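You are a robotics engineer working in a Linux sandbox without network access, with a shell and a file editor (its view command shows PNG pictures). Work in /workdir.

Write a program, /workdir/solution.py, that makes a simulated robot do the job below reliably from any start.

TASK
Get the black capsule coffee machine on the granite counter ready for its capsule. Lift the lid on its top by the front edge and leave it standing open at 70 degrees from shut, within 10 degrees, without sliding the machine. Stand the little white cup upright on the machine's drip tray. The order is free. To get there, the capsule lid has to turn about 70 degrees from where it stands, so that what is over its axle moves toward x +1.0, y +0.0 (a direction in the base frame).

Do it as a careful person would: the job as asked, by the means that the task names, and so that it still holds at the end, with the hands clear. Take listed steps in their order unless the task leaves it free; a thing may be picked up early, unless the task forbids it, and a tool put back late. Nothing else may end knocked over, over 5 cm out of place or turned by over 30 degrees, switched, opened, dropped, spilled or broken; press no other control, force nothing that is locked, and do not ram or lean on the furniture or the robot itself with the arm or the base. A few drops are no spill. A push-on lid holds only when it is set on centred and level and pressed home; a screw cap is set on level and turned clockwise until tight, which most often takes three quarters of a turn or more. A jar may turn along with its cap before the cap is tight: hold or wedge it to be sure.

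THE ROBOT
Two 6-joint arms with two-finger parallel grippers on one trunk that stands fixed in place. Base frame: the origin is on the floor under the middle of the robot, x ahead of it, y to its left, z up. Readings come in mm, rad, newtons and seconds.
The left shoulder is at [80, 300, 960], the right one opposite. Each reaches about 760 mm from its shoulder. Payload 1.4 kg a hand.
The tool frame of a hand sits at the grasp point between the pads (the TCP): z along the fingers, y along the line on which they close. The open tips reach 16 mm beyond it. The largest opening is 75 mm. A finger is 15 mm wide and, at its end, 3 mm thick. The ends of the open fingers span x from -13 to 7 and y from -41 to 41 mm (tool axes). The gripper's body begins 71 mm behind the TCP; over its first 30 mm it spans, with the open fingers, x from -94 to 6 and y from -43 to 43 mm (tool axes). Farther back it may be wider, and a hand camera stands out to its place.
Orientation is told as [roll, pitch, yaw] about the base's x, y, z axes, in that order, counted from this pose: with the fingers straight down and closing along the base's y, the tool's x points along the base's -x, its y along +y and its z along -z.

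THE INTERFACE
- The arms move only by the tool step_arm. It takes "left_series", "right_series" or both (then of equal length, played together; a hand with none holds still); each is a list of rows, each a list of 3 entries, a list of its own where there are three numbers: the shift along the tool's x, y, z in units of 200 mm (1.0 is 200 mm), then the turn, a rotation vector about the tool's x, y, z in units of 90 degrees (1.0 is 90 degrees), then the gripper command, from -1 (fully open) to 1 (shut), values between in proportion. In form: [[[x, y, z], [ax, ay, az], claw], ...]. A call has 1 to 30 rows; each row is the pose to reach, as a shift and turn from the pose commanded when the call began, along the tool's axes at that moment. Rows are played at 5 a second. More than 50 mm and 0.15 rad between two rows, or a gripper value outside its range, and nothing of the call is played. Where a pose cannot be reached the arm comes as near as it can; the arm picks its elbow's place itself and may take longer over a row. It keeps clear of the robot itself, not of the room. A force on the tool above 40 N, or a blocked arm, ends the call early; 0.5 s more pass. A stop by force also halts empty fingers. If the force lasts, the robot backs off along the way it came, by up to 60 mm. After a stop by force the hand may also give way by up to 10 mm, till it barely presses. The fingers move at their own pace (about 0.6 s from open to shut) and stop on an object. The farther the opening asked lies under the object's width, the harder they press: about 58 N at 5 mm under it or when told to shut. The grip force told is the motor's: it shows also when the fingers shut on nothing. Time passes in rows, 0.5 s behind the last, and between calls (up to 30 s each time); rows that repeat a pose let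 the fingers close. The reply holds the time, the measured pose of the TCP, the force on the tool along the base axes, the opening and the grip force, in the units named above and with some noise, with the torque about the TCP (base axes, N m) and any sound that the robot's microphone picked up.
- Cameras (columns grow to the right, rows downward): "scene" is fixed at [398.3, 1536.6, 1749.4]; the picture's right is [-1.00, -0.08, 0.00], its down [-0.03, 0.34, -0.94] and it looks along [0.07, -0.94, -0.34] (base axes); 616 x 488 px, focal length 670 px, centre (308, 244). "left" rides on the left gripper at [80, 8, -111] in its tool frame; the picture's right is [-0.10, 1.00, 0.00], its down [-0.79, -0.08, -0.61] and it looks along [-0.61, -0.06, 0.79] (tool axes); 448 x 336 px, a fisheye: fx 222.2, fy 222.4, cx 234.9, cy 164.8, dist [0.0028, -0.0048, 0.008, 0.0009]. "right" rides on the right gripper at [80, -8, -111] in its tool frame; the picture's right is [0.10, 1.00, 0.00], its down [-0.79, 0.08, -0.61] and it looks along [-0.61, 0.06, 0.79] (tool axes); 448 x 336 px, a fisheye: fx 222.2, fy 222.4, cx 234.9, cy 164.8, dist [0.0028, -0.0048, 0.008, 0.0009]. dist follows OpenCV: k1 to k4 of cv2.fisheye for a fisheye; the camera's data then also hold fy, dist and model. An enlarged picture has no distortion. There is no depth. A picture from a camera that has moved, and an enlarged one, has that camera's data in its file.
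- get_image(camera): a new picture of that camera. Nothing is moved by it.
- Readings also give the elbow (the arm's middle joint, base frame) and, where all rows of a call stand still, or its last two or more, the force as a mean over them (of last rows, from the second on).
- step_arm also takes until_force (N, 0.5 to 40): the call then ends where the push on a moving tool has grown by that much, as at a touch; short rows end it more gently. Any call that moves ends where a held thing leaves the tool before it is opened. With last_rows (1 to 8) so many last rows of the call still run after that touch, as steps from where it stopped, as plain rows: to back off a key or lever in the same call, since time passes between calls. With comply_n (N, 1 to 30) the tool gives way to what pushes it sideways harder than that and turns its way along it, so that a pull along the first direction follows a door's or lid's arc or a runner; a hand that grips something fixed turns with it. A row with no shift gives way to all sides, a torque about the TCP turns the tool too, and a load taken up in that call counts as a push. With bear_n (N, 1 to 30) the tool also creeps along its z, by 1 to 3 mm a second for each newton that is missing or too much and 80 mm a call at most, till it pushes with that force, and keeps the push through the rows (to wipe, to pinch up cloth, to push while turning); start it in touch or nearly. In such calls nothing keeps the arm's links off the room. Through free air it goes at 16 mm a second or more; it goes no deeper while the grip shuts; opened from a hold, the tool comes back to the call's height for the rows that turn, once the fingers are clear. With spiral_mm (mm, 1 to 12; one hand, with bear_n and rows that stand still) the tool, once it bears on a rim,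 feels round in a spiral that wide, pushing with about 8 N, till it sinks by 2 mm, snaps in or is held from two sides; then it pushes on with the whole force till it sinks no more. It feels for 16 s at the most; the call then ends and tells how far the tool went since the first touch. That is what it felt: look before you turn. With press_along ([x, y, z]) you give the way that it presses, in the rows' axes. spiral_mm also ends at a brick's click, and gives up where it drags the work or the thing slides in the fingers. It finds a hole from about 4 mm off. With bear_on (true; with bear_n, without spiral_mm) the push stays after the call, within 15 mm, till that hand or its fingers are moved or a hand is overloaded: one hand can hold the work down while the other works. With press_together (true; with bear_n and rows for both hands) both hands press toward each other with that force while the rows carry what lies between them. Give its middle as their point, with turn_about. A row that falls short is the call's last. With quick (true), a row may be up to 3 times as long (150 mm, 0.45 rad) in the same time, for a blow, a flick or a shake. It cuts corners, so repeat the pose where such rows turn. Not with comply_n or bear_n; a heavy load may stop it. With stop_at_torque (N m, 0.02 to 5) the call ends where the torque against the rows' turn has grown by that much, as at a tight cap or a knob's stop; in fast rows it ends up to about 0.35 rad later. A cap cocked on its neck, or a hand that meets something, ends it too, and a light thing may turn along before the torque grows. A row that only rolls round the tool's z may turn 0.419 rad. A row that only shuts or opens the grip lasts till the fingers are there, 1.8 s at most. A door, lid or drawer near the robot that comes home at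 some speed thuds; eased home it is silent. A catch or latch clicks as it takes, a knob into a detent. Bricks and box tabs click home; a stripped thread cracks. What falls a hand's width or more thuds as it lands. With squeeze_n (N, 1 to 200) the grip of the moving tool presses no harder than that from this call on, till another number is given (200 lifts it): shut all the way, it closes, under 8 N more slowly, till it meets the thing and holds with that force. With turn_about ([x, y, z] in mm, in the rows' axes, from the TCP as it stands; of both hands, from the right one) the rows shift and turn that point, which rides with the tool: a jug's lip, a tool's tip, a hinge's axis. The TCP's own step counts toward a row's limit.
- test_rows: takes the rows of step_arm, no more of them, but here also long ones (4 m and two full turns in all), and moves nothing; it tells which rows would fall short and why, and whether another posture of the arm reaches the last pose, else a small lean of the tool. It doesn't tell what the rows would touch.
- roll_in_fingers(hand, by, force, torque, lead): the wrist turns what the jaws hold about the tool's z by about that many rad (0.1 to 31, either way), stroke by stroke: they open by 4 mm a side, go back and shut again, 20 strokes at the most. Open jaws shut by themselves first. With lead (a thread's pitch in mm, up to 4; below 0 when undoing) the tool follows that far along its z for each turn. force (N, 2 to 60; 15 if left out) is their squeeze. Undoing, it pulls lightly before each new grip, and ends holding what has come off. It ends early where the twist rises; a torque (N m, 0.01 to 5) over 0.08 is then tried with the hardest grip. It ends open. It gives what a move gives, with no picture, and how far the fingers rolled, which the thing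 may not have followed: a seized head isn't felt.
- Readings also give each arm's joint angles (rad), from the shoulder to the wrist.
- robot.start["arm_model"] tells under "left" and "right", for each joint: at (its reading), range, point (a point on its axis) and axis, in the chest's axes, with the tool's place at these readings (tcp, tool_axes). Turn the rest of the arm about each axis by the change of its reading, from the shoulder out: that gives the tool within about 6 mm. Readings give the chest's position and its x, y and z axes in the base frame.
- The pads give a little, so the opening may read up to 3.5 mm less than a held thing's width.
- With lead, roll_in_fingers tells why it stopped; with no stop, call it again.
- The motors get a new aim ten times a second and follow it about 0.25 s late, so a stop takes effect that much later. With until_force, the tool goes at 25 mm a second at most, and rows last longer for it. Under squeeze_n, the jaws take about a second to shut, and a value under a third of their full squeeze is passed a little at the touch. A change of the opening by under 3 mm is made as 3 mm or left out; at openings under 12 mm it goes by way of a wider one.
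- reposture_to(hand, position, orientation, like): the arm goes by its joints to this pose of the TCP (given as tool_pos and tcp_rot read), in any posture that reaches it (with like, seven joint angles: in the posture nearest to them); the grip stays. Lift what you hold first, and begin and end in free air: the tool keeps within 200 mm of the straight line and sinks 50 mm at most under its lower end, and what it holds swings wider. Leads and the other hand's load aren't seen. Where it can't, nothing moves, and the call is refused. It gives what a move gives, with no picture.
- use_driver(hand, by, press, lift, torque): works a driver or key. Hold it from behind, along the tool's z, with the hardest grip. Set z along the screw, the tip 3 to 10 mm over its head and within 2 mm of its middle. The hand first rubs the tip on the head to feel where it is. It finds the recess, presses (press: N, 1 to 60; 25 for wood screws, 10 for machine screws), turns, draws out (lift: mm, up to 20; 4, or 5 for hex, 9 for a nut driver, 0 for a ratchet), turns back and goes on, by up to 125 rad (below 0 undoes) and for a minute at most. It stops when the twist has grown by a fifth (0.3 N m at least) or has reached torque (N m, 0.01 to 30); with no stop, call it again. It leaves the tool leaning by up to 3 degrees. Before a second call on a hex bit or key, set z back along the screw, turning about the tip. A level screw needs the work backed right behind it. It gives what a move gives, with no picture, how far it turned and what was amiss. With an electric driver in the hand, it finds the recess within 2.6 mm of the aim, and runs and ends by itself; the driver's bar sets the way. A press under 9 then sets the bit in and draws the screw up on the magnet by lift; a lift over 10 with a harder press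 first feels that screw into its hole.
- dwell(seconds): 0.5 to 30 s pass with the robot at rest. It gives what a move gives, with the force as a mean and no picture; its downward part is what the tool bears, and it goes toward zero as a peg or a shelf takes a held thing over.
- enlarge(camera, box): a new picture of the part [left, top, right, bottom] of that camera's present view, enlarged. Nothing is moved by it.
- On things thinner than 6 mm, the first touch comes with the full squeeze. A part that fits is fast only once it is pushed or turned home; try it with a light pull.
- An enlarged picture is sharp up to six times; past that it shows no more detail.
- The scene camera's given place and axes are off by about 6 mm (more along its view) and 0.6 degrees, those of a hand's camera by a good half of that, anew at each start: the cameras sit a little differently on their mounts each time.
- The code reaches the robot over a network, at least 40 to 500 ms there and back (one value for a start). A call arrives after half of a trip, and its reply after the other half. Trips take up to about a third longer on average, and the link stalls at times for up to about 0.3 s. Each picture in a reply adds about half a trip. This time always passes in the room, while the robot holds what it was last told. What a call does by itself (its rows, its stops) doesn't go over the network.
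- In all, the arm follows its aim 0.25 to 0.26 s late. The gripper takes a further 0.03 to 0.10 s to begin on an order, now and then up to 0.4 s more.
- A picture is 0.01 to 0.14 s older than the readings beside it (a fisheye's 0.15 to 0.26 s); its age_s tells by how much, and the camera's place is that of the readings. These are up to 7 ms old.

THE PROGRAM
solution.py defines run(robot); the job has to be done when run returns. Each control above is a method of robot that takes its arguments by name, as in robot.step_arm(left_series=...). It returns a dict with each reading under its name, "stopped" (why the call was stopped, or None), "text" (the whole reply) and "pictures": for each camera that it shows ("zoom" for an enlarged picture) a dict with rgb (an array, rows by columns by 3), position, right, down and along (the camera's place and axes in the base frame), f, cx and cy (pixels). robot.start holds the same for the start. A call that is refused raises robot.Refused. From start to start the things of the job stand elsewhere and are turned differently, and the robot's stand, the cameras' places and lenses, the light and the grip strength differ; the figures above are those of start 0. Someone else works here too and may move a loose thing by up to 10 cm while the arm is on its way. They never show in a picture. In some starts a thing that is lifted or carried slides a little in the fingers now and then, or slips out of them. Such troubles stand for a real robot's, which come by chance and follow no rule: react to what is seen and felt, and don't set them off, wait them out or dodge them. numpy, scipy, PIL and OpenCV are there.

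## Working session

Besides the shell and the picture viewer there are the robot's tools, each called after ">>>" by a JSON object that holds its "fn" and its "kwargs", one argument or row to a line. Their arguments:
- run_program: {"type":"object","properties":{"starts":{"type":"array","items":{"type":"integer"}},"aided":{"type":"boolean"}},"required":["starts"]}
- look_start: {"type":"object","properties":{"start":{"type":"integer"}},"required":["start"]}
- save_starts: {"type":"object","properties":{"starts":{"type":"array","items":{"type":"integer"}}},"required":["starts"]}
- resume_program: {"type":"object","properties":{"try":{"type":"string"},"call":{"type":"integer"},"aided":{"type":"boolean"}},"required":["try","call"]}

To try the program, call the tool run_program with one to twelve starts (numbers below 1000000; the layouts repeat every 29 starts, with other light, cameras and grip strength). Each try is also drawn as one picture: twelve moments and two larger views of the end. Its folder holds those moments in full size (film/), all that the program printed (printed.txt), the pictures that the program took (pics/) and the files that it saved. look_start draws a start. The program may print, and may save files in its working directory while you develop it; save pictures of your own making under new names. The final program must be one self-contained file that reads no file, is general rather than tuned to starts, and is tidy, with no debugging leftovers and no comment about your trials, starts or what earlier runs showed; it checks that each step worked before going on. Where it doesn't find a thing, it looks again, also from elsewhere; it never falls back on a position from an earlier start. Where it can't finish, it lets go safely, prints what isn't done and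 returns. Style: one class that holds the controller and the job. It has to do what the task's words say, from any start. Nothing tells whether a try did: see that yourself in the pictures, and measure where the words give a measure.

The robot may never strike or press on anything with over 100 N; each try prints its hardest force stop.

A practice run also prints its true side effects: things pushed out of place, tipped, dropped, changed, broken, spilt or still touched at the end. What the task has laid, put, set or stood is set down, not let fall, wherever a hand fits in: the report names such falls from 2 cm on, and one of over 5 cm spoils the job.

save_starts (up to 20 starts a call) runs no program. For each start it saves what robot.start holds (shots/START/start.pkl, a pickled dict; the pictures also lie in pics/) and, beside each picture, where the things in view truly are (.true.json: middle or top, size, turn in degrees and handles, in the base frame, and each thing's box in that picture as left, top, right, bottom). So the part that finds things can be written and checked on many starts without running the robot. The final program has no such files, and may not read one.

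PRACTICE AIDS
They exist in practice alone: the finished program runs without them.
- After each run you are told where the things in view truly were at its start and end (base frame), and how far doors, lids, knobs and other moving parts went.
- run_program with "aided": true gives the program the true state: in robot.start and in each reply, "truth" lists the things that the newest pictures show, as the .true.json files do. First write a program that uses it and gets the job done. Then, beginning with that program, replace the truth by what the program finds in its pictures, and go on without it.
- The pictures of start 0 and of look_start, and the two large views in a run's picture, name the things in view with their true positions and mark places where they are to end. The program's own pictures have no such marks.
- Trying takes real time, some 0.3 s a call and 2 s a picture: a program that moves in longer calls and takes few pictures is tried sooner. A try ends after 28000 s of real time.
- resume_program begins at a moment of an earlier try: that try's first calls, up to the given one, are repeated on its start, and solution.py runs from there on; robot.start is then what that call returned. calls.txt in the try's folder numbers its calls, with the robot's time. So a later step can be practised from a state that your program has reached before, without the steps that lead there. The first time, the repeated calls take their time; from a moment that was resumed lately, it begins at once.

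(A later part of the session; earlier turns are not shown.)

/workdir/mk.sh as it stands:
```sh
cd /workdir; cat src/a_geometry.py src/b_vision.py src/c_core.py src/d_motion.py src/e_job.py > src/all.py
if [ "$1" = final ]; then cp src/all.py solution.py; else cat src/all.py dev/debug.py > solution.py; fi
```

```bash
cd /workdir; cat src/a_geometry.py src/b_vision.py
```

```text
"""Open the capsule lid of the coffee machine and stand the cup on its drip tray.

The arms' readings are some degrees off, so every hand picture serves twice: fitting
known outlines to it locates the things and calibrates the arm that took it.
Lengths are in mm, angles in radians (degrees where said); poses are 4x4 matrices.
"""
import itertools

import cv2
import numpy as np
from scipy.ndimage import map_coordinates
from scipy.spatial.transform import Rotation

DEG = np.pi / 180

# The robot. Joints: swing, shoulder, elbow, wrist pitch, wrist yaw, wrist roll.
SIDE = {'left': 1, 'right': -1}
UPPER_ARM, FOREARM, WRIST_LINK, FOREARM_BEND = 264.0, 252.2, 74.0, 13.7 * DEG
WRIST_TO_TCP = np.array([44.2, 0.0, 166.2])
JOINT_LOW = np.array([-140, -88, 20, -88, -88, -118]) * DEG
JOINT_HIGH = np.array([140, 118, 175, 88, 88, 118]) * DEG
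FRICTION = np.array([0.22, 0.5, 0.5, 0.45, 0.3, 0.3]) * DEG
BACKLASH = np.array([0.14, 0.06, 0.03, 0.09, 0.08, 0.14]) * DEG
STIFFNESS = np.array([110, 130, 90, 17.5, 17.5, 17.5]) * 1000
TRAVEL_STEP = np.array([3, 3, 4.5, 6, 6, 7]) * DEG
LOWER = 1
DOWN = np.diag([-1.0, 1.0, -1.0])
OPEN = 75.0

# The workplace.
COUNTER_TOP, COUNTER_EDGE = 915.0, 450.0

# The machine, from the foot of its tray's front edge: x to the back, z up.
# A block is (front, back, half width, bottom, top, radius of its edges).
BODY_BLOCKS = [(0, 323, 56.3, 0, 17, 3.7), (105.7, 227, 60, 0, 170.5, 11.3),
               (36.4, 155, 49.7, 135.5, 170.5, 8.2), (36.4, 227, 55.8, 169.5, 205, 6.2)]
TANK_BLOCK = (227, 323, 50, 0, 180, 10)
PLATE_BLOCK = (55.5, 160, 39.7, 207, 221.5, 5.1)
LOOP = np.array([[137.3, 36.2, 213], [81.9, 44.9, 277.6], [66.4, 21.1, 299.3], [59, 0, 307]])
LOOP_RADIUS = 5.1
HINGE = np.array([157.0, 0.0, 212.0])
TRAY_MIDDLE, TRAY_TOP = 52.0, 17.0

# The cup.
CUP_RIM, CUP_FOOT, CUP_HEIGHT, HANDLE_REACH = 33.0, 28.5, 58.0, 58.0
CUP_WEIGHT = np.array([0, 0, 1.2])
BEARINGS = np.arange(72) * 5 * DEG

# What is estimated, and where it stands in the state vector. An arm has joint offsets,
# a shift of its base, a shift of its tool and a shift and turn of its camera's mount.
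STATE = {'left': slice(0, 18), 'right': slice(18, 36), 'machine': slice(36, 40),
         'lid': slice(40, 41), 'cup': slice(41, 43), 'view': slice(43, 50)}
ARM_SPREAD = np.r_[np.array([0.5, 0.5, 0.5, 3, 2.5, 3]) * DEG, [3.0] * 3, [1.5] * 3,
                   [3.5] * 3, [0.3 * DEG] * 3]
VIEW_SPREAD = np.r_[[0.7] * 3, [0.12 * DEG] * 3, 0.25]
# Blur moves an edge toward its darker side: pixels outward from the true outline.
EDGE_BIAS = {'machine': -0.8, 'lid': -0.8, 'fingers': -0.3, 'cup': 0.2}


def pose(position=(0, 0, 0), turn=np.eye(3)):
    result = np.eye(4)
    result[:3, :3], result[:3, 3] = turn, position
    return result


def apply(transform, points):
    return np.asarray(points, float) @ transform[:3, :3].T + transform[:3, 3]


def inverse(transform):
    return pose(-transform[:3, 3] @ transform[:3, :3], transform[:3, :3].T)


def rotation(vector):
    return cv2.Rodrigues(np.asarray(vector, float))[0]


def rotation_vector(matrix):
    return Rotation.from_matrix(matrix).as_rotvec()


def about_y(angle):
    c, s = np.cos(angle), np.sin(angle)
    return np.array([[c, 0, s], [0, 1, 0], [-s, 0, c]])


def about_z(angle):
    c, s = np.cos(angle), np.sin(angle)
    return np.array([[c, -s, 0], [s, c, 0], [0, 0, 1]])


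def unit(vectors):
    return vectors / np.linalg.norm(vectors, axis=-1, keepdims=True)


def heading(angle):
    return np.stack([np.cos(angle), np.sin(angle), np.zeros_like(angle)], -1)


def wrap(angle):
    return (angle + np.pi) % (2 * np.pi) - np.pi


def aim(azimuth, pitch, roll=0):
    """Tool orientation, in degrees: the fingers' bearing, their dip and the roll about them."""
    return about_z(azimuth * DEG) @ about_y((pitch - 90) * DEG) @ DOWN @ about_z(roll * DEG)


def blend(start, end, share):
    turn = rotation_vector(start[:3, :3].T @ end[:3, :3])
    return pose(start[:3, 3] + share * (end[:3, 3] - start[:3, 3]), start[:3, :3] @ rotation(share * turn))


def gap(start, end):
    """Distance and angle between two poses."""
    cosine = (np.trace(start[:3, :3].T @ end[:3, :3]) - 1) / 2
    return np.linalg.norm(end[:3, 3] - start[:3, 3]), np.arccos(np.clip(cosine, -1, 1))


def tool_pose(hand, joints):
    upper = np.pi / 2 - joints[1]
    slopes = np.array([upper, upper - joints[2] + FOREARM_BEND, upper - joints[2] - joints[3]])
    links = np.array([UPPER_ARM, FOREARM, WRIST_LINK])
    wrist = heading(joints[0]) * (20 + links @ np.cos(slopes))
    wrist += [60, 300 * SIDE[hand], 960 + links @ np.sin(slopes)]
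    turn = about_z(joints[0]) @ about_y(-slopes[2]) @ about_z(joints[4])
    turn = turn @ about_y(-np.pi / 2) @ DOWN @ about_z(joints[5])
    return pose(wrist + turn @ WRIST_TO_TCP, turn)


def joint_angles(hand, tool):
    """Inverse of tool_pose, elbow up; out of reach the elbow comes out straight."""
    wrist = apply(tool, -WRIST_TO_TCP) - [60, 300 * SIDE[hand], 960]
    swing = np.arctan2(wrist[1], wrist[0])
    turn = about_z(-swing) @ tool[:3, :3]
    yaw, slope = np.arcsin(np.clip(turn[1, 2], -1, 1)), np.arctan2(turn[2, 2], turn[0, 2])
    out = np.hypot(wrist[0], wrist[1]) - 20 - WRIST_LINK * np.cos(slope)
    up = wrist[2] - WRIST_LINK * np.sin(slope)
    span, excess = np.hypot(out, up), UPPER_ARM ** 2 - FOREARM ** 2
    upper = np.arctan2(up, out) + np.arccos(np.clip((span + excess / span) / (2 * UPPER_ARM), -1, 1))
    fore = np.arctan2(up, out) - np.arccos(np.clip((span - excess / span) / (2 * FOREARM), -1, 1))
    roll = (about_y(-slope) @ about_z(yaw) @ about_y(-np.pi / 2) @ DOWN).T @ turn
    return np.array([swing, np.pi / 2 - upper, upper - fore + FOREARM_BEND,
                     fore - slope - FOREARM_BEND, yaw, np.arctan2(roll[1, 0], roll[0, 0])])


def joint_margin(joints):
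    return np.minimum(joints - JOINT_LOW, JOINT_HIGH - joints).min()


def block(front, back, half_width, bottom, top, radius):
    """A solid is a box (pose, half sizes) grown by a radius."""
    half = np.array([(back - front) / 2, half_width, (top - bottom) / 2])
    return pose([(front + back) / 2, 0, (top + bottom) / 2]), half - radius, radius


def rod(start, end, radius):
    along = unit(end - start)
    across = unit(np.cross(along, [1, 0, 0.3]))
    half = np.array([np.linalg.norm(end - start) / 2, 0, 0])
    return pose((start + end) / 2, np.c_[along, across, np.cross(along, across)]), half, radius


BODY = [block(*sizes) for sizes in BODY_BLOCKS]
LID = [block(*PLATE_BLOCK)] + [rod(a * [1, side, 1], b * [1, side, 1], LOOP_RADIUS)
                               for side in (1, -1) for a, b in zip(LOOP, LOOP[1:])]


def lid_pose(angle):
    return pose(HINGE, about_y(angle)) @ pose(-HINGE)


def moved(transform, solids):
    return [(transform @ place, half, radius) for place, half, radius in solids]


def distance(solids, points):
    outside = [(np.abs((points - place[:3, 3]) @ place[:3, :3]) - half, radius) for place, half, radius in solids]
    return np.min([np.linalg.norm(np.maximum(part, 0), axis=-1) - radius for part, radius in outside], 0)


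def hand_parts(width):
    """Corners of the two fingers and of the gripper's body, in the tool frame."""
    profile = [(7, 16, 3), (-13, 16, 3), (7, -12, 6), (-33, -12, 6), (7, -35, 15), (-58, -34, 15),
               (7, -58, 24), (-93, -45, 20), (-93, -70, 20)]
    fingers = [np.array([[x, side * (width / 2 + y), z] for x, z, thick in profile for y in (0, thick)])
               for side in (1, -1)]
    return fingers + [np.array(list(itertools.product((-100, -46, 8), (-50, 0, 50), (-65, -120))), float)]


def hand_points(hand, width):
    camera = np.array(list(itertools.product((45, 73, 99), (-13, 13), (-131, -105)))) + [0, 8 * SIDE[hand], 0]
    return np.vstack(hand_parts(width) + [camera])


def cup_points(bearing):
    """Points on the cup's rim, foot and handle, from the middle of its foot."""
    ring = heading(BEARINGS[::6])
    handle = heading(bearing) * [[48], [HANDLE_REACH], [48]] + [[0, 0, 15], [0, 0, 33], [0, 0, 52]]
    return np.vstack([ring * CUP_RIM + [0, 0, CUP_HEIGHT], ring * CUP_FOOT, handle])


def camera_pose(picture):
    return pose(picture['position'], np.c_[picture['right'], picture['down'], picture['along']])


def project(picture, points):
    """Pixels of points given in the frame of a fisheye camera."""
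    x, y, z = np.moveaxis(points, -1, 0)
    radius = np.hypot(x, y) + 1e-9
    angle = np.arctan2(radius, z)
    scale = angle * np.polyval(np.r_[picture['dist'][::-1], 1], angle ** 2) / radius
    return np.stack([picture['cx'] + picture['f'] * scale * x, picture['cy'] + picture['fy'] * scale * y], -1)


def sample(image, pixels, order=1):
    return map_coordinates(image, [pixels[..., 1] - 0.5, pixels[..., 0] - 0.5], order=order, mode='nearest')


def fill_hull(mask, pixels):
    cv2.fillConvexPoly(mask, cv2.convexHull(np.clip(pixels, -2000, 2000).astype(np.int32)), 1)


def blind_mask(picture, tool_to_camera, parts):
    """Pixels that show the given parts of the hand or lie outside the lens's circle."""
    rows, columns = np.indices(picture['rgb'].shape[:2])
    mask = (np.hypot(columns - picture['cx'], rows - picture['cy']) > 1.045 * picture['f']).astype(np.uint8)
    for corners in parts:
        edges = np.linspace(corners[:, None], corners[None], 5).reshape(-1, 3)
        fill_hull(mask, project(picture, apply(tool_to_camera, edges)))
    mask = cv2.dilate(mask, np.ones((9, 9), np.uint8))
    mask[[0, 1, 2, -3, -2, -1]] = mask[:, [0, 1, 2, -3, -2, -1]] = 1
    return mask


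def solid_outline(solids, everything, eye):
    """Points where the solids stand out against the room, and their outward directions."""
    points, normals = [], []
    for place, half, radius in solids:
        local_eye = apply(inverse(place), eye)
        for axis, first, second, side in itertools.product(range(3), (1, -1), (1, -1), (1, -1)):
            across = [(axis + 1) % 3, (axis + 2) % 3]
            corner = half[across] * [first, second]
            sight = local_eye[across] - corner
            lean = min(1.0, radius / np.linalg.norm(sight))
            normal = lean * unit(sight) + side * np.sqrt(1 - lean ** 2) * unit(sight)[::-1] * [-1, 1]
            if half[axis] < 1 or min(normal * [first, second]) < 0:
                continue
            count = max(2, int(half[axis] / 2.5))
            line, outward = np.zeros((2, count, 3))
            line[:, axis] = half[axis] * ((2 * np.arange(count) + 1) / count - 1)
            line[:, across], outward[:, across] = corner + radius * normal, normal
            points.append(apply(place, line))
            normals.append(outward @ place[:3, :3].T)
    points, normals = np.vstack(points), np.vstack(normals)
    rays = unit(points + 3 * normals - eye)
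    travelled, nearest = np.zeros(len(rays)), np.full(len(rays), np.inf)
    for _ in range(45):
        free = distance(everything, eye + rays * travelled[:, None])
        nearest = np.minimum(nearest, free)
        travelled += np.clip(free, 4, 200)
    return points[nearest > 1], normals[nearest > 1]


def cup_outline(eye):
    """Outline of the cup's body for eyes (..., 3) given from the middle of its foot."""
    eye = eye[..., None, :]
    bearing = np.arctan2(eye[..., 1], eye[..., 0])
    half = np.arccos(np.minimum(1, CUP_RIM / np.hypot(eye[..., 0], eye[..., 1])))
    sweep, rise = np.linspace(-0.92, 0.92, 15), np.tile(np.linspace(0.12, 0.9, 9), 2)
    rim = np.where(eye[..., 2] > CUP_HEIGHT, np.pi + sweep * (np.pi - half), sweep * half)
    angles = bearing + np.concatenate([rim, sweep * half, np.repeat([1, -1], 9) * half], -1)
    height = np.r_[np.full(15, 0.99), np.full(15, 0.02), rise][:, None]
    points = heading(angles) * (CUP_FOOT + height * (CUP_RIM - CUP_FOOT)) + height * [0, 0, CUP_HEIGHT]
    tangents = heading(angles + np.pi / 2)
    tangents[..., 30:, :] = [0, 0, 1]
    normals = unit(np.cross(tangents, points - eye))
    return points, normals * np.sign((normals * (points - [0, 0, CUP_HEIGHT / 2])).sum(-1))[..., None]


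def finger_outline(width):
    """Outline of the open fingers as their camera sees it, in the tool frame."""
    points, normals = [], []
    for side in (1, -1):
        for z in np.arange(-52, 9, 3.0):
            back = np.interp(z, FINGER_Z, FINGER_BACK)
            points.append([7, side * (width / 2 + back), z])
            normals.append([0, side, 0.3])
        for z in np.arange(-20, 13, 3.0):
            points.append([np.interp(z, [-34, -14, 16], [-58, -35, -10]), side * (width / 2 + FINGER_PAD), z])
            normals.append([0, -side, 0])
    return np.array(points), unit(np.array(normals))


FINGER_Z = [-54, -48, -40, -30, -20, -12, -6, 0, 6, 12]
FINGER_BACK = [22.1, 19.8, 16.4, 12.2, 8.2, 5.6, 4.5, 3.5, 2.4, 1.3]
FINGER_PAD = 0.0


def shades(rgb, thing):
    """Two pictures in which the thing is darker than its ground.

    The first, for the place of an edge, is linear; in the second a step of one is a full edge.
    """
    if thing == 'cup':
        blue = cv2.GaussianBlur(rgb[:, :, 2].astype(np.float32), (0, 0), 0.7)
        return -blue, -np.log(blue + 25) / 0.4
    grey = cv2.GaussianBlur(rgb.astype(np.float32).mean(2), (0, 0), 0.7)
    level = np.log(grey + 25)
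    return grey, np.minimum(level, np.percentile(level, 70) - (0 if thing == 'fingers' else 0.15)) / 0.6


def edge_maps(level):
    """How strongly the level rises in each of twelve directions."""
    level = cv2.GaussianBlur(level, (0, 0), 1.0)
    shifted = [cv2.warpAffine(level, np.c_[np.eye(2), 2 * heading(k * np.pi / 6)[:2]], level.shape[::-1],
                              borderMode=cv2.BORDER_REPLICATE) for k in range(12)]
    return np.array([np.clip(shifted[(k + 6) % 12] - shifted[k], 0, 1) for k in range(12)])


def direction_index(normals):
    return np.round(np.arctan2(normals[..., 1], normals[..., 0]) / (np.pi / 6)).astype(int) % 12


def find_edges(linear, level, pixels, normals, reach):
    """Offset along each normal to the best edge within reach, and that edge's strength."""
    steps = np.arange(-reach, reach + 0.01, 0.25)
    probes = pixels[:, None] + steps[:, None] * normals[:, None]
    rise = sample(level, probes + normals[:, None]) - sample(level, probes - normals[:, None])
    best = (rise * np.exp(-0.5 * (steps / reach) ** 2)).argmax(1)
    around = steps[best][:, None] + np.arange(-2.5, 2.51, 0.25)
    profile = sample(linear, pixels[:, None] + around[..., None] * normals[:, None])
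    weight = np.maximum(np.diff(profile), 0) ** 2 + 1e-9
    return (weight * (around[:, 1:] - 0.125)).sum(1) / weight.sum(1), rise[np.arange(len(best)), best]


def search_outline(picture, maps, blind, points, modes, directions, generator):
    """Mix of the outline's modes of error (each one sigma) that lays it best on the edges."""
    pixels = project(picture, points)
    doubt = np.sqrt(((project(picture, points + modes) - pixels) ** 2).sum((0, 2)).mean())
    widths = [width for width in (6, 5, 4, 3, 2, 2, 1, 1) if width < doubt + 1.5]
    trials = generator.normal(size=(int(np.clip(400 * doubt, 600, 5000)), len(modes))) * 1.3
    for width in widths:
        kernel = np.ones((2 * width - 1,) * 2, np.uint8)
        wide = np.array([cv2.GaussianBlur(cv2.dilate(layer, kernel), (0, 0), 0.6 * width) for layer in maps])
        wide[:, blind > 0] = 0.3
        spots = project(picture, (points + np.tensordot(trials, modes, 1)).astype(np.float32))
        columns, rows = np.moveaxis(np.clip(spots, 0, np.array(blind.shape[::-1]) - 1).astype(int), -1, 0)
        scores = wide[directions, rows, columns].mean(1) - 0.002 * (trials ** 2).sum(1)
        best = trials[np.argsort(-scores)[:40]]
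        parent, plus, minus = best[generator.integers(0, [[20], [40], [40]], (3, 1000))]
        noise = generator.normal(size=parent.shape) * min(0.3, 0.6 * width / doubt)
        trials = np.r_[best, parent + 0.5 * (plus - minus) + noise]
    return best[0], scores.max()


def paleness(rgb, counter_pixels):
    """For each pixel, from -1 (coloured like the counter, or darker) to 1 (whiter than it)."""
    colour = np.log(cv2.GaussianBlur(rgb.astype(np.float32), (0, 0), 0.8) + 10)
    tint, blue = (layer - np.median(sample(layer, counter_pixels))
                  for layer in (colour[:, :, 2] - colour[:, :, 0], colour[:, :, 2]))
    return np.clip(np.minimum((tint - 0.15) / 0.1, (blue - 0.12) / 0.15), -1, 1), tint, blue
```

```bash
cd /workdir; cat src/c_core.py
```

```text
class CoffeeJob:
    """Controller and job."""

    def __init__(self, robot):
        self.robot = robot
        self.readings = dict(robot.start)
        self.generator = np.random.default_rng(0)
        self.command = {hand: self.motor_pose(hand) for hand in SIDE}
        self.home = {hand: self.motors(hand) for hand in SIDE}
        self.slack = {hand: np.zeros(6) for hand in SIDE}
        self.opening = {hand: OPEN for hand in SIDE}
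        self.state, self.covariance = np.zeros(50), np.zeros((50, 50))
        for hand in SIDE:
            self.assume(hand, np.zeros(18), ARM_SPREAD)
        self.mount = {hand: inverse(self.motor_pose(hand)) @ camera_pose(robot.start['pictures'][hand])
                      for hand in SIDE}
        self.known = set()
        self.capsule = None
        self.cup_level = 0.0
        self.handle_votes = np.zeros(72)

    # ---- What is known

    def assume(self, name, value, spread):
        """Forget what was known about one part of the state and start afresh."""
        part = STATE[name]
        self.state[part] = value
        self.covariance[part, :] = self.covariance[:, part] = 0
        self.covariance[part, part] = np.diag(np.square(spread))

    def doubt(self, name, spread):
        """Allow for a thing having moved by about so much."""
        self.covariance[STATE[name], STATE[name]] += np.diag(np.square(spread))

    def frame(self, name, state=None):
        """Pose of the machine, its lid or the cup's foot."""
        state = self.state if state is None else state
        x, y, z, yaw = state[STATE['machine']]
        if name == 'cup':
            return pose([*state[STATE['cup']], z + self.cup_level])
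        machine = pose([x, y, z], about_z(yaw))
        return machine @ lid_pose(*state[STATE['lid']]) if name == 'lid' else machine

    def motor_pose(self, hand):
        turn = Rotation.from_euler('xyz', self.readings[hand + '_tcp_rot']).as_matrix()
        return pose(self.readings[hand + '_tool_pos'], turn @ DOWN)

    def width(self, hand):
        return self.readings[hand + '_width']

    def motors(self, hand):
        return joint_angles(hand, self.motor_pose(hand))

    def joints(self, hand):
        return self.motors(hand) - self.slack[hand] * BACKLASH

    def base_shift(self, hand, errors):
        """The readings are nearly right at the home pose, whatever the joints' offsets."""
        home = self.home[hand]
        return errors[6:9] + (tool_pose(hand, home) - tool_pose(hand, home + errors[:6]))[:3, 3]

    def true_pose(self, hand, joints=None, state=None):
        errors = (self.state if state is None else state)[STATE[hand]]
        joints = self.joints(hand) if joints is None else joints
        return pose(self.base_shift(hand, errors)) @ tool_pose(hand, joints + errors[:6]) @ pose(errors[9:12])

    def joints_for(self, hand, tool):
        errors = self.state[STATE[hand]]
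        return joint_angles(hand, pose(-self.base_shift(hand, errors)) @ tool @ pose(-errors[9:12])) - errors[:6]

    # ---- Seeing

    def take_picture(self, hand):
        picture = self.robot.get_image(camera=hand)['pictures'][hand]
        motors = joint_angles(hand, camera_pose(picture) @ inverse(self.mount[hand]))
        self.assume('view', np.zeros(7), VIEW_SPREAD)
        return dict(picture, hand=hand, joints=motors - self.slack[hand] * BACKLASH, width=self.width(hand))

    def to_camera(self, picture, name, state):
        """Transform from the frame of a thing, of the fingers or of the room to the picture's camera."""
        errors, jitter = state[STATE[picture['hand']]], state[STATE['view']]
        mount = self.mount[picture['hand']] @ pose(errors[12:15], rotation(errors[15:18]))
        if name == 'fingers':
            return inverse(mount)
        tool = self.true_pose(picture['hand'], picture['joints'], state) @ pose(jitter[:3], rotation(jitter[3:6]))
        return inverse(tool @ mount) @ (pose() if name == 'room' else self.frame(name, state))

    def blind(self, picture, thing):
        parts = hand_parts(picture['width'])[2 if thing == 'fingers' else 0:]
        return blind_mask(picture, self.to_camera(picture, 'fingers', self.state), parts)

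    def outline(self, picture, thing, state):
        """A thing's outline in the camera's frame: points, their slopes by the state, pixel normals."""
        def eye(name):
            return inverse(self.to_camera(picture, name, state))[:3, 3]

        if thing in ('machine', 'lid'):
            lid = lid_pose(*state[STATE['lid']])
            pieces = {'machine': solid_outline(BODY, BODY + moved(lid, LID), eye('machine')),
                      'lid': solid_outline(LID, LID + moved(inverse(lid), BODY), eye('lid'))}
        else:
            pieces = {thing: cup_outline(eye('cup')) if thing == 'cup' else finger_outline(picture['width'])}

        def placed(values, outward=0.0):
            return np.vstack([apply(self.to_camera(picture, name, values), points + outward * normals)
                              for name, (points, normals) in pieces.items()])

        points = placed(state)
        slopes = np.array([placed(state + 1e-5 * step) - points for step in np.eye(len(state))]) / 1e-5
        return points, slopes, unit(project(picture, placed(state, 0.5)) - project(picture, points))

    def search(self, picture, thing, maps, blind):
        """State, within the present doubt, at which the thing's outline meets most edges."""
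        points, slopes, normals = self.outline(picture, thing, self.state)
        directions = direction_index(normals)
        spots = np.c_[project(picture, points) // (2 if thing in ('cup', 'fingers') else 7), directions // 2]
        kept = np.unique(spots, axis=0, return_index=True)[1]
        values, vectors = np.linalg.eigh(self.covariance)
        root = vectors * np.sqrt(np.maximum(values, 0))
        mixes = root @ np.linalg.svd(root.T @ slopes.reshape(len(root), -1), full_matrices=False)[0][:, :7]
        modes = np.tensordot(mixes.T, slopes[:, kept], 1)
        mix, score = search_outline(picture, maps, blind, points[kept], modes, directions[kept], self.generator)
        return self.state + mixes @ mix, score

    def sight(self, picture, thing, guesses=()):
        """Fit a thing's outline to a picture and, if it fits, learn from it.

        Guesses (part of the state, value, spread) are tried in place of what is known.
        Returns the share of the outline that lies on edges, or zero if the fit is rejected.
        """
        linear, level = shades(picture['rgb'], thing)
        maps, blind = edge_maps(level), self.blind(picture, thing)
        before = self.state.copy(), self.covariance.copy()
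        found = []
        for guess in guesses or [None]:
            if guess:
                self.assume(*guess)
            found.append((*self.search(picture, thing, maps, blind), self.state.copy(), self.covariance.copy()))
        state, _, prior, covariance = max(found, key=lambda entry: entry[1])
        for reach in (4, 3, 2, 2):
            points, slopes, normals = self.outline(picture, thing, state)
            pixels = project(picture, points)
            seen = sample(blind, pixels, 0) == 0
            if seen.sum() < 0.25 * len(seen):
                self.state, self.covariance = before
                return 0.0
            offsets, strength = find_edges(linear, level, pixels[seen], normals[seen], reach)
            design = ((project(picture, points + 1e-5 * slopes) - pixels) * normals).sum(-1).T[seen] / 1e-5
            design[:, -1] = 1
            wanted = offsets - EDGE_BIAS[thing] - state[-1] + design @ (state - prior)
            for _ in range(5):
                misses = wanted - design @ (state - prior)
                weight = np.clip(strength - 0.15, 0, 0.6) / (1 + (misses / (0.35 * reach)) ** 2)
                gain = np.eye(len(state)) + covariance @ design.T @ (design * weight[:, None])
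                posterior = np.linalg.solve(gain, covariance)
                state = prior + posterior @ design.T @ (weight * wanted)
        tolerance = np.maximum(1.0, 1.3 * picture['f'] / np.linalg.norm(points[seen], axis=1))
        fits = (np.abs(misses) < tolerance) & (strength > 0.25)
        if thing == 'lid':
            fits = fits[design[:, STATE['lid']].any(1)]
        share = fits.sum() / max(len(fits), 20)
        self.info = dict(share=share, n=seen.sum(), score=_, pixels=pixels[seen], misses=misses, strength=strength)
        if share < 0.5:
            self.state, self.covariance = before
            return 0.0
        self.state, self.covariance = state, (posterior + posterior.T) / 2
        return share


    def counter_colours(self, picture):
        counter = np.mgrid[COUNTER_EDGE + 20:750:10, -350:350:10, COUNTER_TOP:COUNTER_TOP + 1].reshape(3, -1).T
        pixels = project(picture, apply(self.to_camera(picture, 'room', self.state), counter))
        return paleness(picture['rgb'], pixels[sample(self.blind(picture, 'cup'), pixels, 0) == 0])

    def find_cup(self, picture, level, low, high):
        """Look for a standing cup with its foot at a level, between two corners of an area."""
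        places = np.mgrid[low[0]:high[0]:4, low[1]:high[1]:4].reshape(2, -1).T
        feet = np.c_[places, np.full(len(places), self.frame('machine')[2, 3] + level)][:, None]
        to_camera = self.to_camera(picture, 'room', self.state)
        points, normals = cup_outline(inverse(to_camera)[:3, 3] - feet[:, 0])
        edge, wall = (project(picture, apply(to_camera, feet + points - inset * normals)) for inset in (0, 8))
        blind = self.blind(picture, 'cup')
        maps = np.array([cv2.GaussianBlur(cv2.dilate(layer, np.ones((3, 3), np.uint8)), (0, 0), 1.2)
                         for layer in edge_maps(shades(picture['rgb'], 'cup')[1])]) * (blind == 0)
        columns, rows = np.moveaxis(np.clip(edge, 0, np.array(blind.shape[::-1]) - 1).astype(int), -1, 0)
        whiteness = (1 + sample(self.counter_colours(picture)[0], wall[:, 15:]).mean(1)) / 2
        scores = maps[direction_index(edge - wall), rows, columns].mean(1) * whiteness
        self.cup_score = scores.max()
        if scores.max() < 0.6:
            return False
        place, former = places[scores.argmax()], self.frame('cup')[:2, 3]
        self.cup_level = level
        if not self.sight(picture, 'cup', [('cup', place, [5, 5])]):
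            return False
        if 'cup' not in self.known or np.linalg.norm(place - former) > 12:
            self.handle_votes[:] = 0
        self.known.add('cup')
        self.vote_on_handle(picture)
        return True

    def vote_on_handle(self, picture):
        """Add the picture's evidence for each bearing of the handle."""
        to_camera = self.to_camera(picture, 'cup', self.state)
        points, normals = cup_outline(inverse(to_camera)[:3, 3])
        hidden = self.blind(picture, 'cup')
        fill_hull(hidden, project(picture, apply(to_camera, points + 2 * normals)))
        pale = self.counter_colours(picture)[0]
        arc = np.linspace(-2.1, 2.1, 15)[:, None]

        def ring(radius):
            spots = heading(BEARINGS)[:, None] * (39 + radius * np.cos(arc))
            spots = project(picture, apply(to_camera, spots + [0, 0, 1] * (33.5 + radius * np.sin(arc))))
            return sample(pale, spots), sample(hidden, spots, 0) == 0

        (handle, seen), (beyond, _) = ring(15), ring(23)
        self.handle_votes += (seen * (handle - 0.5 * np.maximum(beyond, 0))).sum(1)

    def handle(self):
        """Bearing of the cup's handle, and by how many votes it leads any other."""
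        votes = (np.roll(self.handle_votes, 1) + 2 * self.handle_votes + np.roll(self.handle_votes, -1)) / 4
        bearing = BEARINGS[votes.argmax()]
        return bearing, votes.max() - votes[np.abs(wrap(BEARINGS - bearing)) > 30 * DEG].max()

    def find_capsule(self, picture):
        """Note where a gold capsule stands on the counter, if one is in view, to keep clear of it."""
        _, tint, _ = self.counter_colours(picture)
        gold = ((tint < -0.55) & (picture['rgb'][:, :, 0] > 70) & (self.blind(picture, 'cup') == 0))
        places = np.mgrid[COUNTER_EDGE + 20:800:4, -450:450:4].reshape(2, -1).T
        body = np.array(list(itertools.product((-9, 0, 9), (-9, 0, 9), (6, 14, 22))))
        points = np.c_[places, np.full(len(places), COUNTER_TOP)][:, None] + body
        pixels = project(picture, apply(self.to_camera(picture, 'room', self.state), points))
        scores = sample(cv2.GaussianBlur(gold.astype(np.float32), (0, 0), 1.5), pixels).mean(1)
        self.capsule_score = scores.max()
        if scores.max() > 0.5:
            self.capsule = places[scores > 0.95 * scores.max()].mean(0)
```

```bash
cd /workdir; cat src/d_motion.py src/e_job.py dev/debug.py dev/u.py
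```

```text
    # ---- Moving

    def obstacles(self, with_cup=True, with_counter=True):
        solids = [block(COUNTER_EDGE, 1500, 1500, 0, COUNTER_TOP, 0)] if with_counter else []
        if 'machine' in self.known:
            solids += moved(self.frame('machine'), BODY + [block(*TANK_BLOCK)]) + moved(self.frame('lid'), LID)
        if self.capsule is not None:
            solids.append((pose([*self.capsule, COUNTER_TOP]), np.array([0, 0, 12]), 20))
        if with_cup and 'cup' in self.known:
            solids.append((self.frame('cup') @ pose([0, 0, 25]), np.array([22, 22, 13]), 25))
        return solids

    def send(self, hand, commands, **options):
        """Play commanded poses as rows; False if the robot cut the call short."""
        poses = []
        for start, end in zip([self.command[hand]] + commands, commands):
            count = int(max(np.array(gap(start, end)) / [40, 0.13])) + 1
            poses += [blend(start, end, (k + 1) / count) for k in range(count)]
        for first in range(0, len(poses), 30):
            steps = [inverse(self.command[hand]) @ goal for goal in poses[first:first + 30]]
            rows = [[list(step[:3, 3] / 200), list(rotation_vector(step[:3, :3]) / (np.pi / 2)),
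                     1 - 2 * self.opening[hand] / OPEN] for step in steps]
            before = self.motors(hand)
            reply = self.robot.step_arm(**{hand + '_series': rows}, **options)
            self.readings.update(reply)
            self.slack[hand] = np.clip(self.slack[hand] + (self.motors(hand) - before) / (0.3 * DEG), -1, 1)
            if reply['stopped'] or 'out of reach' in reply['text']:
                print(f'The {hand} arm stopped early:', reply['stopped'] or 'out of reach')
                self.command[hand] = self.motor_pose(hand)
                return False
            self.command[hand] = self.command[hand] @ steps[-1]
        return True

    def grip(self, hand, opening, rows=1):
        self.opening[hand] = opening
        return self.send(hand, [self.command[hand]] * rows)

    def follow(self, hand, path, force=(0, 0, 0)):
        """Run through joint goals, leading each joint by its friction and by the force to exert."""
        tip = tool_pose(hand, path[-1])[:3, 3]
        levers = np.array([tool_pose(hand, path[-1] + 1e-4 * step)[:3, 3] - tip for step in np.eye(6)]) / 1e-4
        load = levers @ force / STIFFNESS
        lead = joint_angles(hand, self.command[hand]) - self.motors(hand) - load
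        commands = []
        for former, goal in zip([self.joints(hand)] + path, path):
            way = np.sign(goal - former) * (np.abs(goal - former) > 0.05 * DEG)
            lead = np.where(way, way * np.clip(way * lead, 0.75 * FRICTION, 2.5 * FRICTION),
                            np.clip(lead, -0.6 * FRICTION, 0.6 * FRICTION))
            commands.append(tool_pose(hand, goal + lead + load + np.where(way, way, self.slack[hand]) * BACKLASH))
        return self.send(hand, commands)

    def slide(self, hand, goal, force=(0, 0, 0), tolerance=None, stride=30):
        """Move on a straight line, in strides that each make up for the one before.

        Returns how far from the goal the tool came to rest (infinite if it was stopped).
        """
        start = self.true_pose(hand)
        length, angle = gap(start, goal)
        count = int(max(length / 8, angle / 0.04)) + 1
        path = [self.joints_for(hand, blend(start, goal, (k + 1) / count)) for k in range(count)]
        for part in np.array_split(np.array(path), int(count * 8 / (stride + 8)) + 1):
            if not self.follow(hand, list(part), force):
                return np.inf
            miss = gap(self.true_pose(hand), self.true_pose(hand, part[-1]))[0]
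            if miss > 20:
                return np.inf
        for _ in range(4):
            if tolerance is None or miss < tolerance:
                break
            if not self.follow(hand, path[-1:], force):
                return np.inf
            miss = gap(self.true_pose(hand), goal)[0]
        return miss

    def clearance(self, hand, tools, solids, opening):
        points = hand_points(hand, opening)
        return np.array([distance(solids, apply(tool, points)).min() for tool in tools])

    def travel(self, hand, goal):
        """Go through free air, by way of a detour if the direct way is not clear."""
        start, solids, routes = self.true_pose(hand), self.obstacles(), []
        back, up = pose([-50, 0, 15]), pose([-30, 0, 70])
        for stops in ([], [back @ start], [back @ goal], [up @ start], [up @ goal], [back @ start, back @ goal],
                      [up @ start, up @ goal], [up @ start, self.park_pose(hand), up @ goal]):
            corners = [self.joints_for(hand, tool) for tool in [start] + stops + [goal]]
            if all(joint_margin(corner) > 0 for corner in corners[1:]):
                path = [joints for a, b in zip(corners, corners[1:]) for joints
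                        in np.linspace(a, b, int(np.abs((b - a) / TRAVEL_STEP).max()) + 2)[1:]]
                tools = [start] + [self.true_pose(hand, joints) for joints in path]
                free = self.clearance(hand, tools, solids, max(self.width(hand), self.opening[hand]))
                routes.append((min(0, free.min() - min(25, free[0] - 2, free[-1] - 2)), path))
        if not routes:
            return False
        shortfall, path = max(routes, key=lambda route: route[0])
        return shortfall > -15 and self.follow(hand, path + path[-1:])

    def park_pose(self, hand):
        return pose([COUNTER_EDGE - 60, 350 * SIDE[hand], COUNTER_TOP + 190], aim(0, 10))

    def park(self, hand):
        if not self.travel(hand, self.park_pose(hand)):
            self.slide(hand, self.true_pose(hand) @ pose([0, 0, -50]))
            return self.travel(hand, self.park_pose(hand))
        return True

    def at_machine(self, position, azimuth, pitch, roll=0):
        return self.frame('machine') @ pose(position, aim(azimuth, pitch, roll))

    def look(self, hand, tool):
        """Take a picture from a pose, with the fingers shut for a wider view; None if it is out of reach."""
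        self.opening[hand] = 0.0
        return self.take_picture(hand) if self.travel(hand, tool) else None

    def look_at_machine(self, hand, tool):
        picture = self.look(hand, tool)
        return picture is not None and self.sight_machine(picture)

    def sight_machine(self, picture):
        """Fit the machine; if that fails, fit it again in case it has been pushed."""
        place = self.state[STATE['machine']].copy()
        return bool(self.sight(picture, 'machine')
                    or self.sight(picture, 'machine', [('machine', place, [30, 30, 2, 6 * DEG])]))

    # ---- The job: getting ready

    def get_ready(self):
        """Raise both hands, see where their cameras sit, and find the machine."""
        for hand in SIDE:
            start = self.true_pose(hand)
            above = pose([min(start[0, 3], COUNTER_EDGE - 80), start[1, 3], COUNTER_TOP + 85], start[:3, :3])
            self.slide(hand, above, stride=200)
            for turn in (0, 25, -25):
                if self.travel(hand, self.park_pose(hand) @ pose(turn=rotation([turn * DEG, 0, 0]))):
                    if self.sight(self.take_picture(hand), 'fingers'):
                        break
        self.assume('lid', 0, [0.5 * DEG])
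        guesses = [('machine', [COUNTER_EDGE + x, y, COUNTER_TOP, 0], [30, 25, 2, 7 * DEG])
                   for x in (50, 120) for y in range(-150, 401, 50)]
        for hand, y, azimuth in (('right', -200, 20), ('left', 280, -20), ('right', -120, 5), ('left', 150, 15)):
            picture = self.look(hand, pose([COUNTER_EDGE - 55, y, COUNTER_TOP + 185], aim(azimuth, 45)))
            if picture is not None and self.sight(picture, 'machine', guesses) > 0.7:
                self.known.add('machine')
                self.find_capsule(picture)
                self.park(hand)
                return
            self.park(hand)
        raise RuntimeError('the coffee machine was not found')

    # ---- The job: the lid

    def lid_angle(self):
        return self.state[STATE['lid']][0] / DEG

    def measure_lid(self):
        """Measure how far the lid stands open, from a slanting view."""
        self.doubt('machine', [2, 2, 0, 0.4 * DEG])
        guesses = [('lid', angle * DEG, [6 * DEG]) for angle in range(2, 76, 10)]
        for position, azimuth, pitch in (([-50, -45, 255], 12, 10), ([-60, -90, 290], 25, 20), ([-50, 0, 225], 0, 5)):
            picture = self.look('left', self.at_machine(position, azimuth, pitch, -90))
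            if picture is not None and self.sight(picture, 'lid', guesses):
                print(f'The lid stands at {self.lid_angle():.0f} degrees.')
                return
        raise RuntimeError('the lid could not be seen')

    def release_catch(self, pitch):
        """Start the lid by spreading the fingers between the machine's top and the lid's front edge.

        The catch holds harder than the machine stands, so the force has to stay within the hand.
        """
        def on_ledge(opening):
            corner = self.at_machine([PLATE_BLOCK[0] - 0.5, -4, BODY_BLOCKS[-1][4]], 0, pitch, -90)
            return corner @ pose([3, LOWER * (opening / 2 + 2.5), -16])

        seat = on_ledge(38)
        if not self.look_at_machine('left', seat @ pose([0, 0, -60])):
            return
        self.grip('left', 38)
        seat = on_ledge(38)
        if self.slide('left', seat @ pose([0, 0, -7]), tolerance=1.5) < 5:
            press = self.frame('machine')[:3, :3] @ [3.5, 0, -3]
            self.slide('left', seat, [0, 0, -2])
            self.slide('left', seat, press)
            self.grip('left', 50)
            self.slide('left', on_ledge(50), press)
            for opening in (55, 59, 63, 67, 71, OPEN):
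                self.grip('left', opening, rows=3)
            if self.width('left') > OPEN - 3:
                swing = apply(self.frame('machine') @ lid_pose(19 * DEG), LOOP[-1]) - \
                    apply(self.frame('machine') @ lid_pose(5 * DEG), LOOP[-1])
                self.slide('left', pose(swing) @ on_ledge(OPEN), 3 * unit(swing), stride=12)
            else:
                self.grip('left', 50)
        self.slide('left', self.true_pose('left') @ pose([0, 0, -75]))
        self.assume('lid', 20 * DEG, [15 * DEG])

    def raise_lid(self, target):
        """Put the shut fingertips under the lid's front edge and lift it along its arc."""
        def under_edge(angle):
            spot = apply(lid_pose(angle * DEG), [PLATE_BLOCK[0] + 14, 0, PLATE_BLOCK[3] - 2])
            return self.at_machine(spot, 0, 8, -90) @ pose([3, 0, -16])

        angle = max(self.lid_angle() - 7, 4)
        entry = under_edge(angle)
        self.opening['left'] = 0.0
        if not self.travel('left', entry @ pose([0, 0, -55])):
            return
        if self.slide('left', entry @ pose([0, 0, -25]), tolerance=2.5) < 6 and self.slide('left', entry) < 10:
            for angle in np.linspace(angle, target, int((target - angle) / 7) + 2)[1:]:
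                push = self.frame('machine')[:3, :3] @ about_y(angle * DEG) @ [0, 0, 3]
                if self.slide('left', under_edge(angle), push, tolerance=2 if angle == target else 6) > 15:
                    break
        self.assume('lid', angle * DEG, [10 * DEG])
        self.slide('left', self.true_pose('left') @ pose([0, 0, -70]))

    def open_lid(self):
        self.look_at_machine('left', self.at_machine([-105, 120, 235], -20, 45))
        self.look_at_machine('left', self.at_machine([-65, -50, 200], 0, 15, -60))
        self.look_at_machine('left', self.at_machine([-70, 0, 300], 0, 35, -90))
        pitches = itertools.cycle((36, 39, 34))
        for _ in range(7):
            if self.lid_angle() < 11:
                self.release_catch(next(pitches))
            elif self.lid_angle() < 65:
                self.raise_lid(70)
            else:
                break
            self.measure_lid()

    def work(self):
        self.get_ready()
        self.open_lid()
        self.park('left')


def run(robot):
    CoffeeJob(robot).work()


import pickle, time
np.set_printoptions(precision=1, suppress=True, linewidth=220)
LOG = []
def _wrap(name, show):
    f = getattr(CoffeeJob, name)
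    def g(self, *a, **k):
        r = f(self, *a, **k); show(self, r, *a, **k); return r
    setattr(CoffeeJob, name, g)
def _m(J, T): return (inverse(J.frame('machine')) @ T)[:3, 3] if 'machine' in J.known else T[:3, 3]
def _pic(J, p, hand):
    LOG.append(dict(p, state=J.state.copy(), cov=J.covariance.copy(), level=J.cup_level, fits=[], home=J.home, mount=J.mount, t=J.readings['time_s']))
def _sight(J, r, p, thing, guesses=()):
    LOG[-1]['fits'].append((thing, r, J.state.copy(), J.cup_level))
    x = J.state
    print('   sight', len(LOG) - 1, p['hand'][0], thing, round(J.info['share'], 2) if hasattr(J, 'info') else None, 'OK' if r else 'REJ', {'cup': x[41:43], 'fingers': x[STATE[p['hand']]][12:15]}.get(thing, np.r_[x[36:39], x[39:41] / DEG]))
def _slide(J, r, hand, goal, force=(0, 0, 0), **k):
    print('   slide', hand[0], _m(J, goal), 'err', J.true_pose(hand)[:3, 3] - goal[:3, 3], round(r, 1), 'F', np.array(J.readings[hand + '_ft_force']), 'w', J.width(hand), 't', J.readings['time_s'])
def _travel(J, r, hand, goal):
    if not r: print('   TRAVEL FAILED', hand, _m(J, goal), np.degrees(J.joints_for(hand, goal)))
def _grip(J, r, hand, opening, **k):
    print('   grip', hand[0], opening, J.width(hand), J.readings[hand + '_gripper_force'], _m(J, J.true_pose(hand)), 'F', np.array(J.readings[hand + '_ft_force']))
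def _send(J, r, hand, *a, **k):
    x = [l for l in J.readings['text'].split('\n') if not l.startswith(('left_', 'right_', 'time_s', 'chest', 'left joints', 'right joints', 'stops so far'))]
    if x: print('   TEXT', x)
def _cup(J, r, p, *a):
    print('   find_cup', r, round(J.cup_score, 2), 'handle', np.array(J.handle()) / [DEG, 1])
def _caps(J, r, p): print('   capsule', J.capsule, round(J.capsule_score, 2))
for n, f in dict(take_picture=_pic, sight=_sight, slide=_slide, travel=_travel, grip=_grip, send=_send, find_cup=_cup, find_capsule=_caps).items(): _wrap(n, f)
def run(robot):
    J = CoffeeJob(robot)
    try: J.work()
    finally:
        for h in SIDE: print('   cal', h, np.degrees(J.state[STATE[h]][:6]), J.state[STATE[h]][6:15])
        pickle.dump(LOG, open('log.pkl', 'wb'))
import json,pickle,glob,numpy as np,cv2,sys
def mont(ims,c):
    ims=list(ims)
    h=max(i.shape[0] for i in ims);w=max(i.shape[1] for i in ims)
    ims=[cv2.copyMakeBorder(i,0,h-i.shape[0],0,w-i.shape[1],0) for i in ims]
    while len(ims)%c: ims.append(np.zeros_like(ims[0]))
    return np.vstack([np.hstack(ims[i:i+c]) for i in range(0,len(ims),c)])
def gam(im,g=0.55): return (255*(im/255.)**g).astype(np.uint8)
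def bgr(p): return np.ascontiguousarray(p['rgb'][:,:,::-1])
def ray(p,u,v): return p['along']+p['right']*(u-p['cx'])/p['f']+p['down']*(v-p['cy'])/p['f']
def hit(p,u,v,ax,val):
    d=ray(p,u,v); t=(val-p['position'][ax])/d[ax]; return p['position']+t*d
def proj(p,X):
    d=np.array(X,float)-p['position']; z=d@p['along']
    return np.stack([p['cx']+p['f']*(d@p['right'])/z,p['cy']+p['f']*(d@p['down'])/z],-1)
np.set_printoptions(precision=1,suppress=True,linewidth=200)
def projc(p,X):
    d=np.array(X,float)-p['position']; x,y,z=d@p['right'],d@p['down'],d@p['along']
    if p.get('model')=='fisheye':
        r=np.hypot(x,y)+1e-9; t=np.arctan2(r,z); k=p['dist']; t=t*(1+k[0]*t**2+k[1]*t**4+k[2]*t**6+k[3]*t**8)
        return np.stack([p['cx']+p['f']*t*x/r,p['cy']+p['fy']*t*y/r],-1)
    z=np.maximum(z,1)
    return np.stack([p['cx']+p['f']*x/z,p['cy']+p.get('fy',p['f'])*y/z],-1)
def seg(a,b,n=12): return np.linspace(np.array(a,float),np.array(b,float),n)
def boxl(x0,x1,y0,y1,z0,z1):
    L=[]
    for y in(y0,y1):
        for z in(z0,z1): L.append(seg([x0,y,z],[x1,y,z]))
        for x in(x0,x1): L.append(seg([x,y,z0],[x,y,z1]))
    for x in(x0,x1):
        for z in(z0,z1): L.append(seg([x,y0,z],[x,y1,z]))
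    return L
def circ(c,r,ax=2,n=40):
    t=np.linspace(0,2*np.pi,n); P=np.zeros((n,3)); i,j=[k for k in range(3) if k!=ax]; P[:,i]=r*np.cos(t); P[:,j]=r*np.sin(t); return P+c
def draw(p,L,S=2,col=(0,255,0),g=0.7,im=None):
    if im is None: im=cv2.resize(gam(bgr(p),g),None,fx=S,fy=S,interpolation=cv2.INTER_CUBIC)
    for l in L:
        uv=np.clip(projc(p,l)*S-0.5,-5000,5000)
        cv2.polylines(im,[np.round(uv*16).astype(np.int32)],False,col,1,cv2.LINE_AA,4)
    return im
def cupaxis(t): a=np.radians(t['yaw']); return np.array(t['centre'][:2])-12.5*np.array([np.cos(a),np.sin(a)])
```

```bash
cd /workdir; sed -i '/^LOWER = 1/d' src/a_geometry.py; sed -i 's/pose(\[3, LOWER \* (opening \/ 2 + 2.5), -16\])/pose([3, -opening \/ 2 - 2.5, -16])/' src/e_job.py; grep -n "opening / 2" src/e_job.py; sh mk.sh; python -c "import solution"
```

```text
50:            return corner @ pose([3, -opening / 2 - 2.5, -16])
```

>>> {"fn": "run_program", "kwargs": {
  "starts": [1]
}}

```text
start 1: the program ran to its end; ended at 125 s after 62 calls; force stops 0; side effects: none; picture: runs/025_start1/film.png
truly, at the start (base frame, mm): capsule lid middle [608.0, 100.0, 1139.0], turned to -0.0 degrees (shut 0.0, open 75.0); espresso cup middle [536.0, -39.0, 944.0], turned -93.0 degrees; coffee machine drip tray top [557.0, 100.0, 932.0], turned -90.0 degrees; detergent drawer middle [545.0, -315.0, 795.0], slid to 0.0 (shut 0.0, open 150.0); washer program dial middle [476.0, -492.0, 805.0], turned to -0.0 degrees (shut 0.0, open 310.0); washer hot wash button middle [484.0, -602.0, 772.0], slid to -0.0 (shut 0.0, open 2.0); capsule coffee machine middle [667.0, 100.0, 1017.0], turned -90.0 degrees; washer fast spin button middle [484.0, -650.0, 772.0], slid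 to -0.0 (shut 0.0, open 2.0); utensil drawer middle [694.0, 25.0, 784.0], slid to 0.0 (shut 0.0, open 440.0); washer extra rinse button middle [484.0, -698.0, 772.0], slid to -0.0 (shut 0.0, open 2.0); water tank middle [780.0, 100.0, 1012.0], turned -90.0 degrees
truly, at the end (base frame, mm): capsule lid middle [657.0, 100.0, 1182.0], turned to 72.0 degrees (shut 0.0, open 75.0); espresso cup middle [536.0, -39.0, 944.0], turned -93.0 degrees; coffee machine drip tray top [557.0, 100.0, 932.0], turned -90.0 degrees; espresso button middle [541.0, 136.0, 1102.0], slid to -0.0 (shut 0.0, open 2.0); long coffee button middle [541.0, 64.0, 1102.0], slid to -0.0 (shut 0.0, open 2.0); mild roast capsule middle [670.0, -200.0, 928.0], turned 0.0 degrees; capsule coffee machine middle [667.0, 100.0, 1017.0], turned -90.0 degrees
truly, parts that move: capsule lid turns from 0 (shut) to 75 (open) degrees: -0 at the start, -0 to 72 on the way, 72 at the end; detergent drawer slides from 0 (shut) to 150 (open) mm: 0 at the start, 0 to 0 on the way, 0 at the end; washer program dial turns from 0 (shut) to 310 (open) degrees: -0 at the start, -0 to -0 on the way, -0 at the end; washer hot wash button slides from 0 (shut) to 2 (open) mm: -0 at the start, -0 to -0 on the way, -0 at the end; washer fast spin button slides from 0 (shut) to 2 (open) mm: -0 at the start, -0 to -0 on the way, -0 at the end; utensil drawer slides from 0 (shut) to 440 (open) mm: 0 at the start, 0 to 0 on the way, 0 at the end; washer extra rinse button slides from 0 (shut) to 2 (open) mm: -0 at the start, -0 to -0 on the way, -0 at the end; espresso button slides from 0 (shut) to 2 (open) mm: -0 at the start, -0 to -0 on the way, -0 at the end
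rr [-2.8 -2.1  2.6] 4.3 F [-7.3  2.9 -1.6] w 38.0 t 51.6
   slide l [ 54.7  -7.  231.8] err [-2.6 -1.   2.1] 3.5 F [ 0.8 -2.7  5.8] w 38.0 t 52.6
   grip l 50 50.1 0.1 [ 54.8  -8.4 238. ] F [ 0.  -2.9  6.8]
   slide l [ 58.2  -7.  236.7] err [-2.8 -0.4  1.9] 3.4 F [-8.6  2.1 -2.4] w 50.1 t 54.8
   grip l 55 55.0 0.0 [ 56.2  -7.7 239.8] F [-5.4 -0.1  0.6]
   grip l 59 59.0 0.0 [ 57.   -7.2 241.5] F [-6.2  1.4  0. ]
   grip l 63 61.4 0.1 [ 57.5  -7.2 242.6] F [-6.2  1.1  0. ]
   grip l 67 67.1 0.2 [ 58.9  -6.9 245. ] F [-5.8  0.  -0.6]
   grip l 71 70.7 0.0 [ 59.9  -6.9 246.3] F [-4.3 -0.1  2.2]
   grip l 75.0 74.4 0.1 [ 60.5  -6.7 247.7] F [-0.7 -1.1  7.5]
   slide l [ 93.2  -7.  265.3] err [ 2.2 -0.3  6.5] 6.8 F [-8.4  3.1 -5. ] w 74.6 t 67.6
   slide l [ 33.7  -7.2 314.4] err [-1.4  1.5  7.3] 7.6 F [ 1.   1.4 -1.5] w 74.8 t 72.1
   sight 7 l lid 0.83 OK [510.  101.6 914.8   0.1  25.7]
The lid stands at 26 degrees.
   slide l [ 31.3  -3.  239.1] err [ 0.2 -0.1  0.7] 0.8 F [-1.5  0.   0.2] w 0.0 t 81.9
   slide l [ 56.   -3.  235.7] err [0.5 0.5 3.1] 3.1 F [-6.2  1.4 -2.9] w 0.0 t 83.6
   slide l [ 59.  -3. 245.] err [ 1.2 -0.6  4.7] 4.8 F [-5.7  1.7 -4.4] w 0.0 t 84.6
   slide l [ 62.9  -3.  254. ] err [ 0.3 -0.3  0.3] 0.5 F [-6.4  1.4 -3.4] w 0.0 t 85.6
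   slide l [ 67.8  -3.  262.5] err [ 0.5 -0.2  0.2] 0.6 F [-9.1  3.7 -6.3] w 0.0 t 86.8
   slide l [ 73.7  -3.  270.4] err [0.4 0.1 0.1] 0.4 F [-5.9  1.1 -3.7] w 0.0 t 88.0
   slide l [ 80.4  -3.  277.6] err [0.1 0.3 2.2] 2.2 F [-6.7  2.4 -3.8] w 0.0 t 89.3
   slide l [ 87.8  -3.  284. ] err [0.5 0.3 2.2] 2.2 F [-7.6  1.8 -4.7] w 0.0 t 90.5
   slide l [ 96.   -3.  289.5] err [0.3 0.3 1.6] 1.7 F [-7.3  1.8 -4. ] w 0.0 t 91.7
   slide l [104.7  -3.  294.1] err [ 1.2 -0.4  0.6] 1.4 F [ 3.1 -0.2  0.7] w 0.0 t 97.6
   slide l [ 36.5  -3.4 304.3] err [29.9 -2.1 -3.2] inf F [ 2.7 -1.   1.5] w 0.0 t 104.2
   sight 8 l lid 0.85 OK [509.3 101.4 915.1   0.1  72.3]
The lid stands at 72 degrees.
The left arm stopped early: out of reach
   TEXT ['left hand out of reach, approached as far as the arm can: row 23 (row 23: the arm is stretched; short by 12.0 mm and 0.052 rad)']
   TRAVEL FAILED left [-119.   248.8  189.9] [ 14.8 -38.3 136.4   1.9 -14.6   5.2]
   slide l [ 39.4 483.  304.6] err [ 0.8  1.5 -6. ] 6.2 F [6.4 5.7 4.9] w 0.0 t 118.8
   cal left [ 0.   0.1 -0.4  0.7  0.  -2.5] [ 0.3  0.9  0.7  2.5  1.2 -1.  -2.2  2.6  1.2]
   cal right [ 0.1 -0.2 -0.1 -1.7  0.1 -2.6] [-0.4 -0.9 -0.9  0.3 -0.2  0.   1.4  0.2 -2.7]
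```

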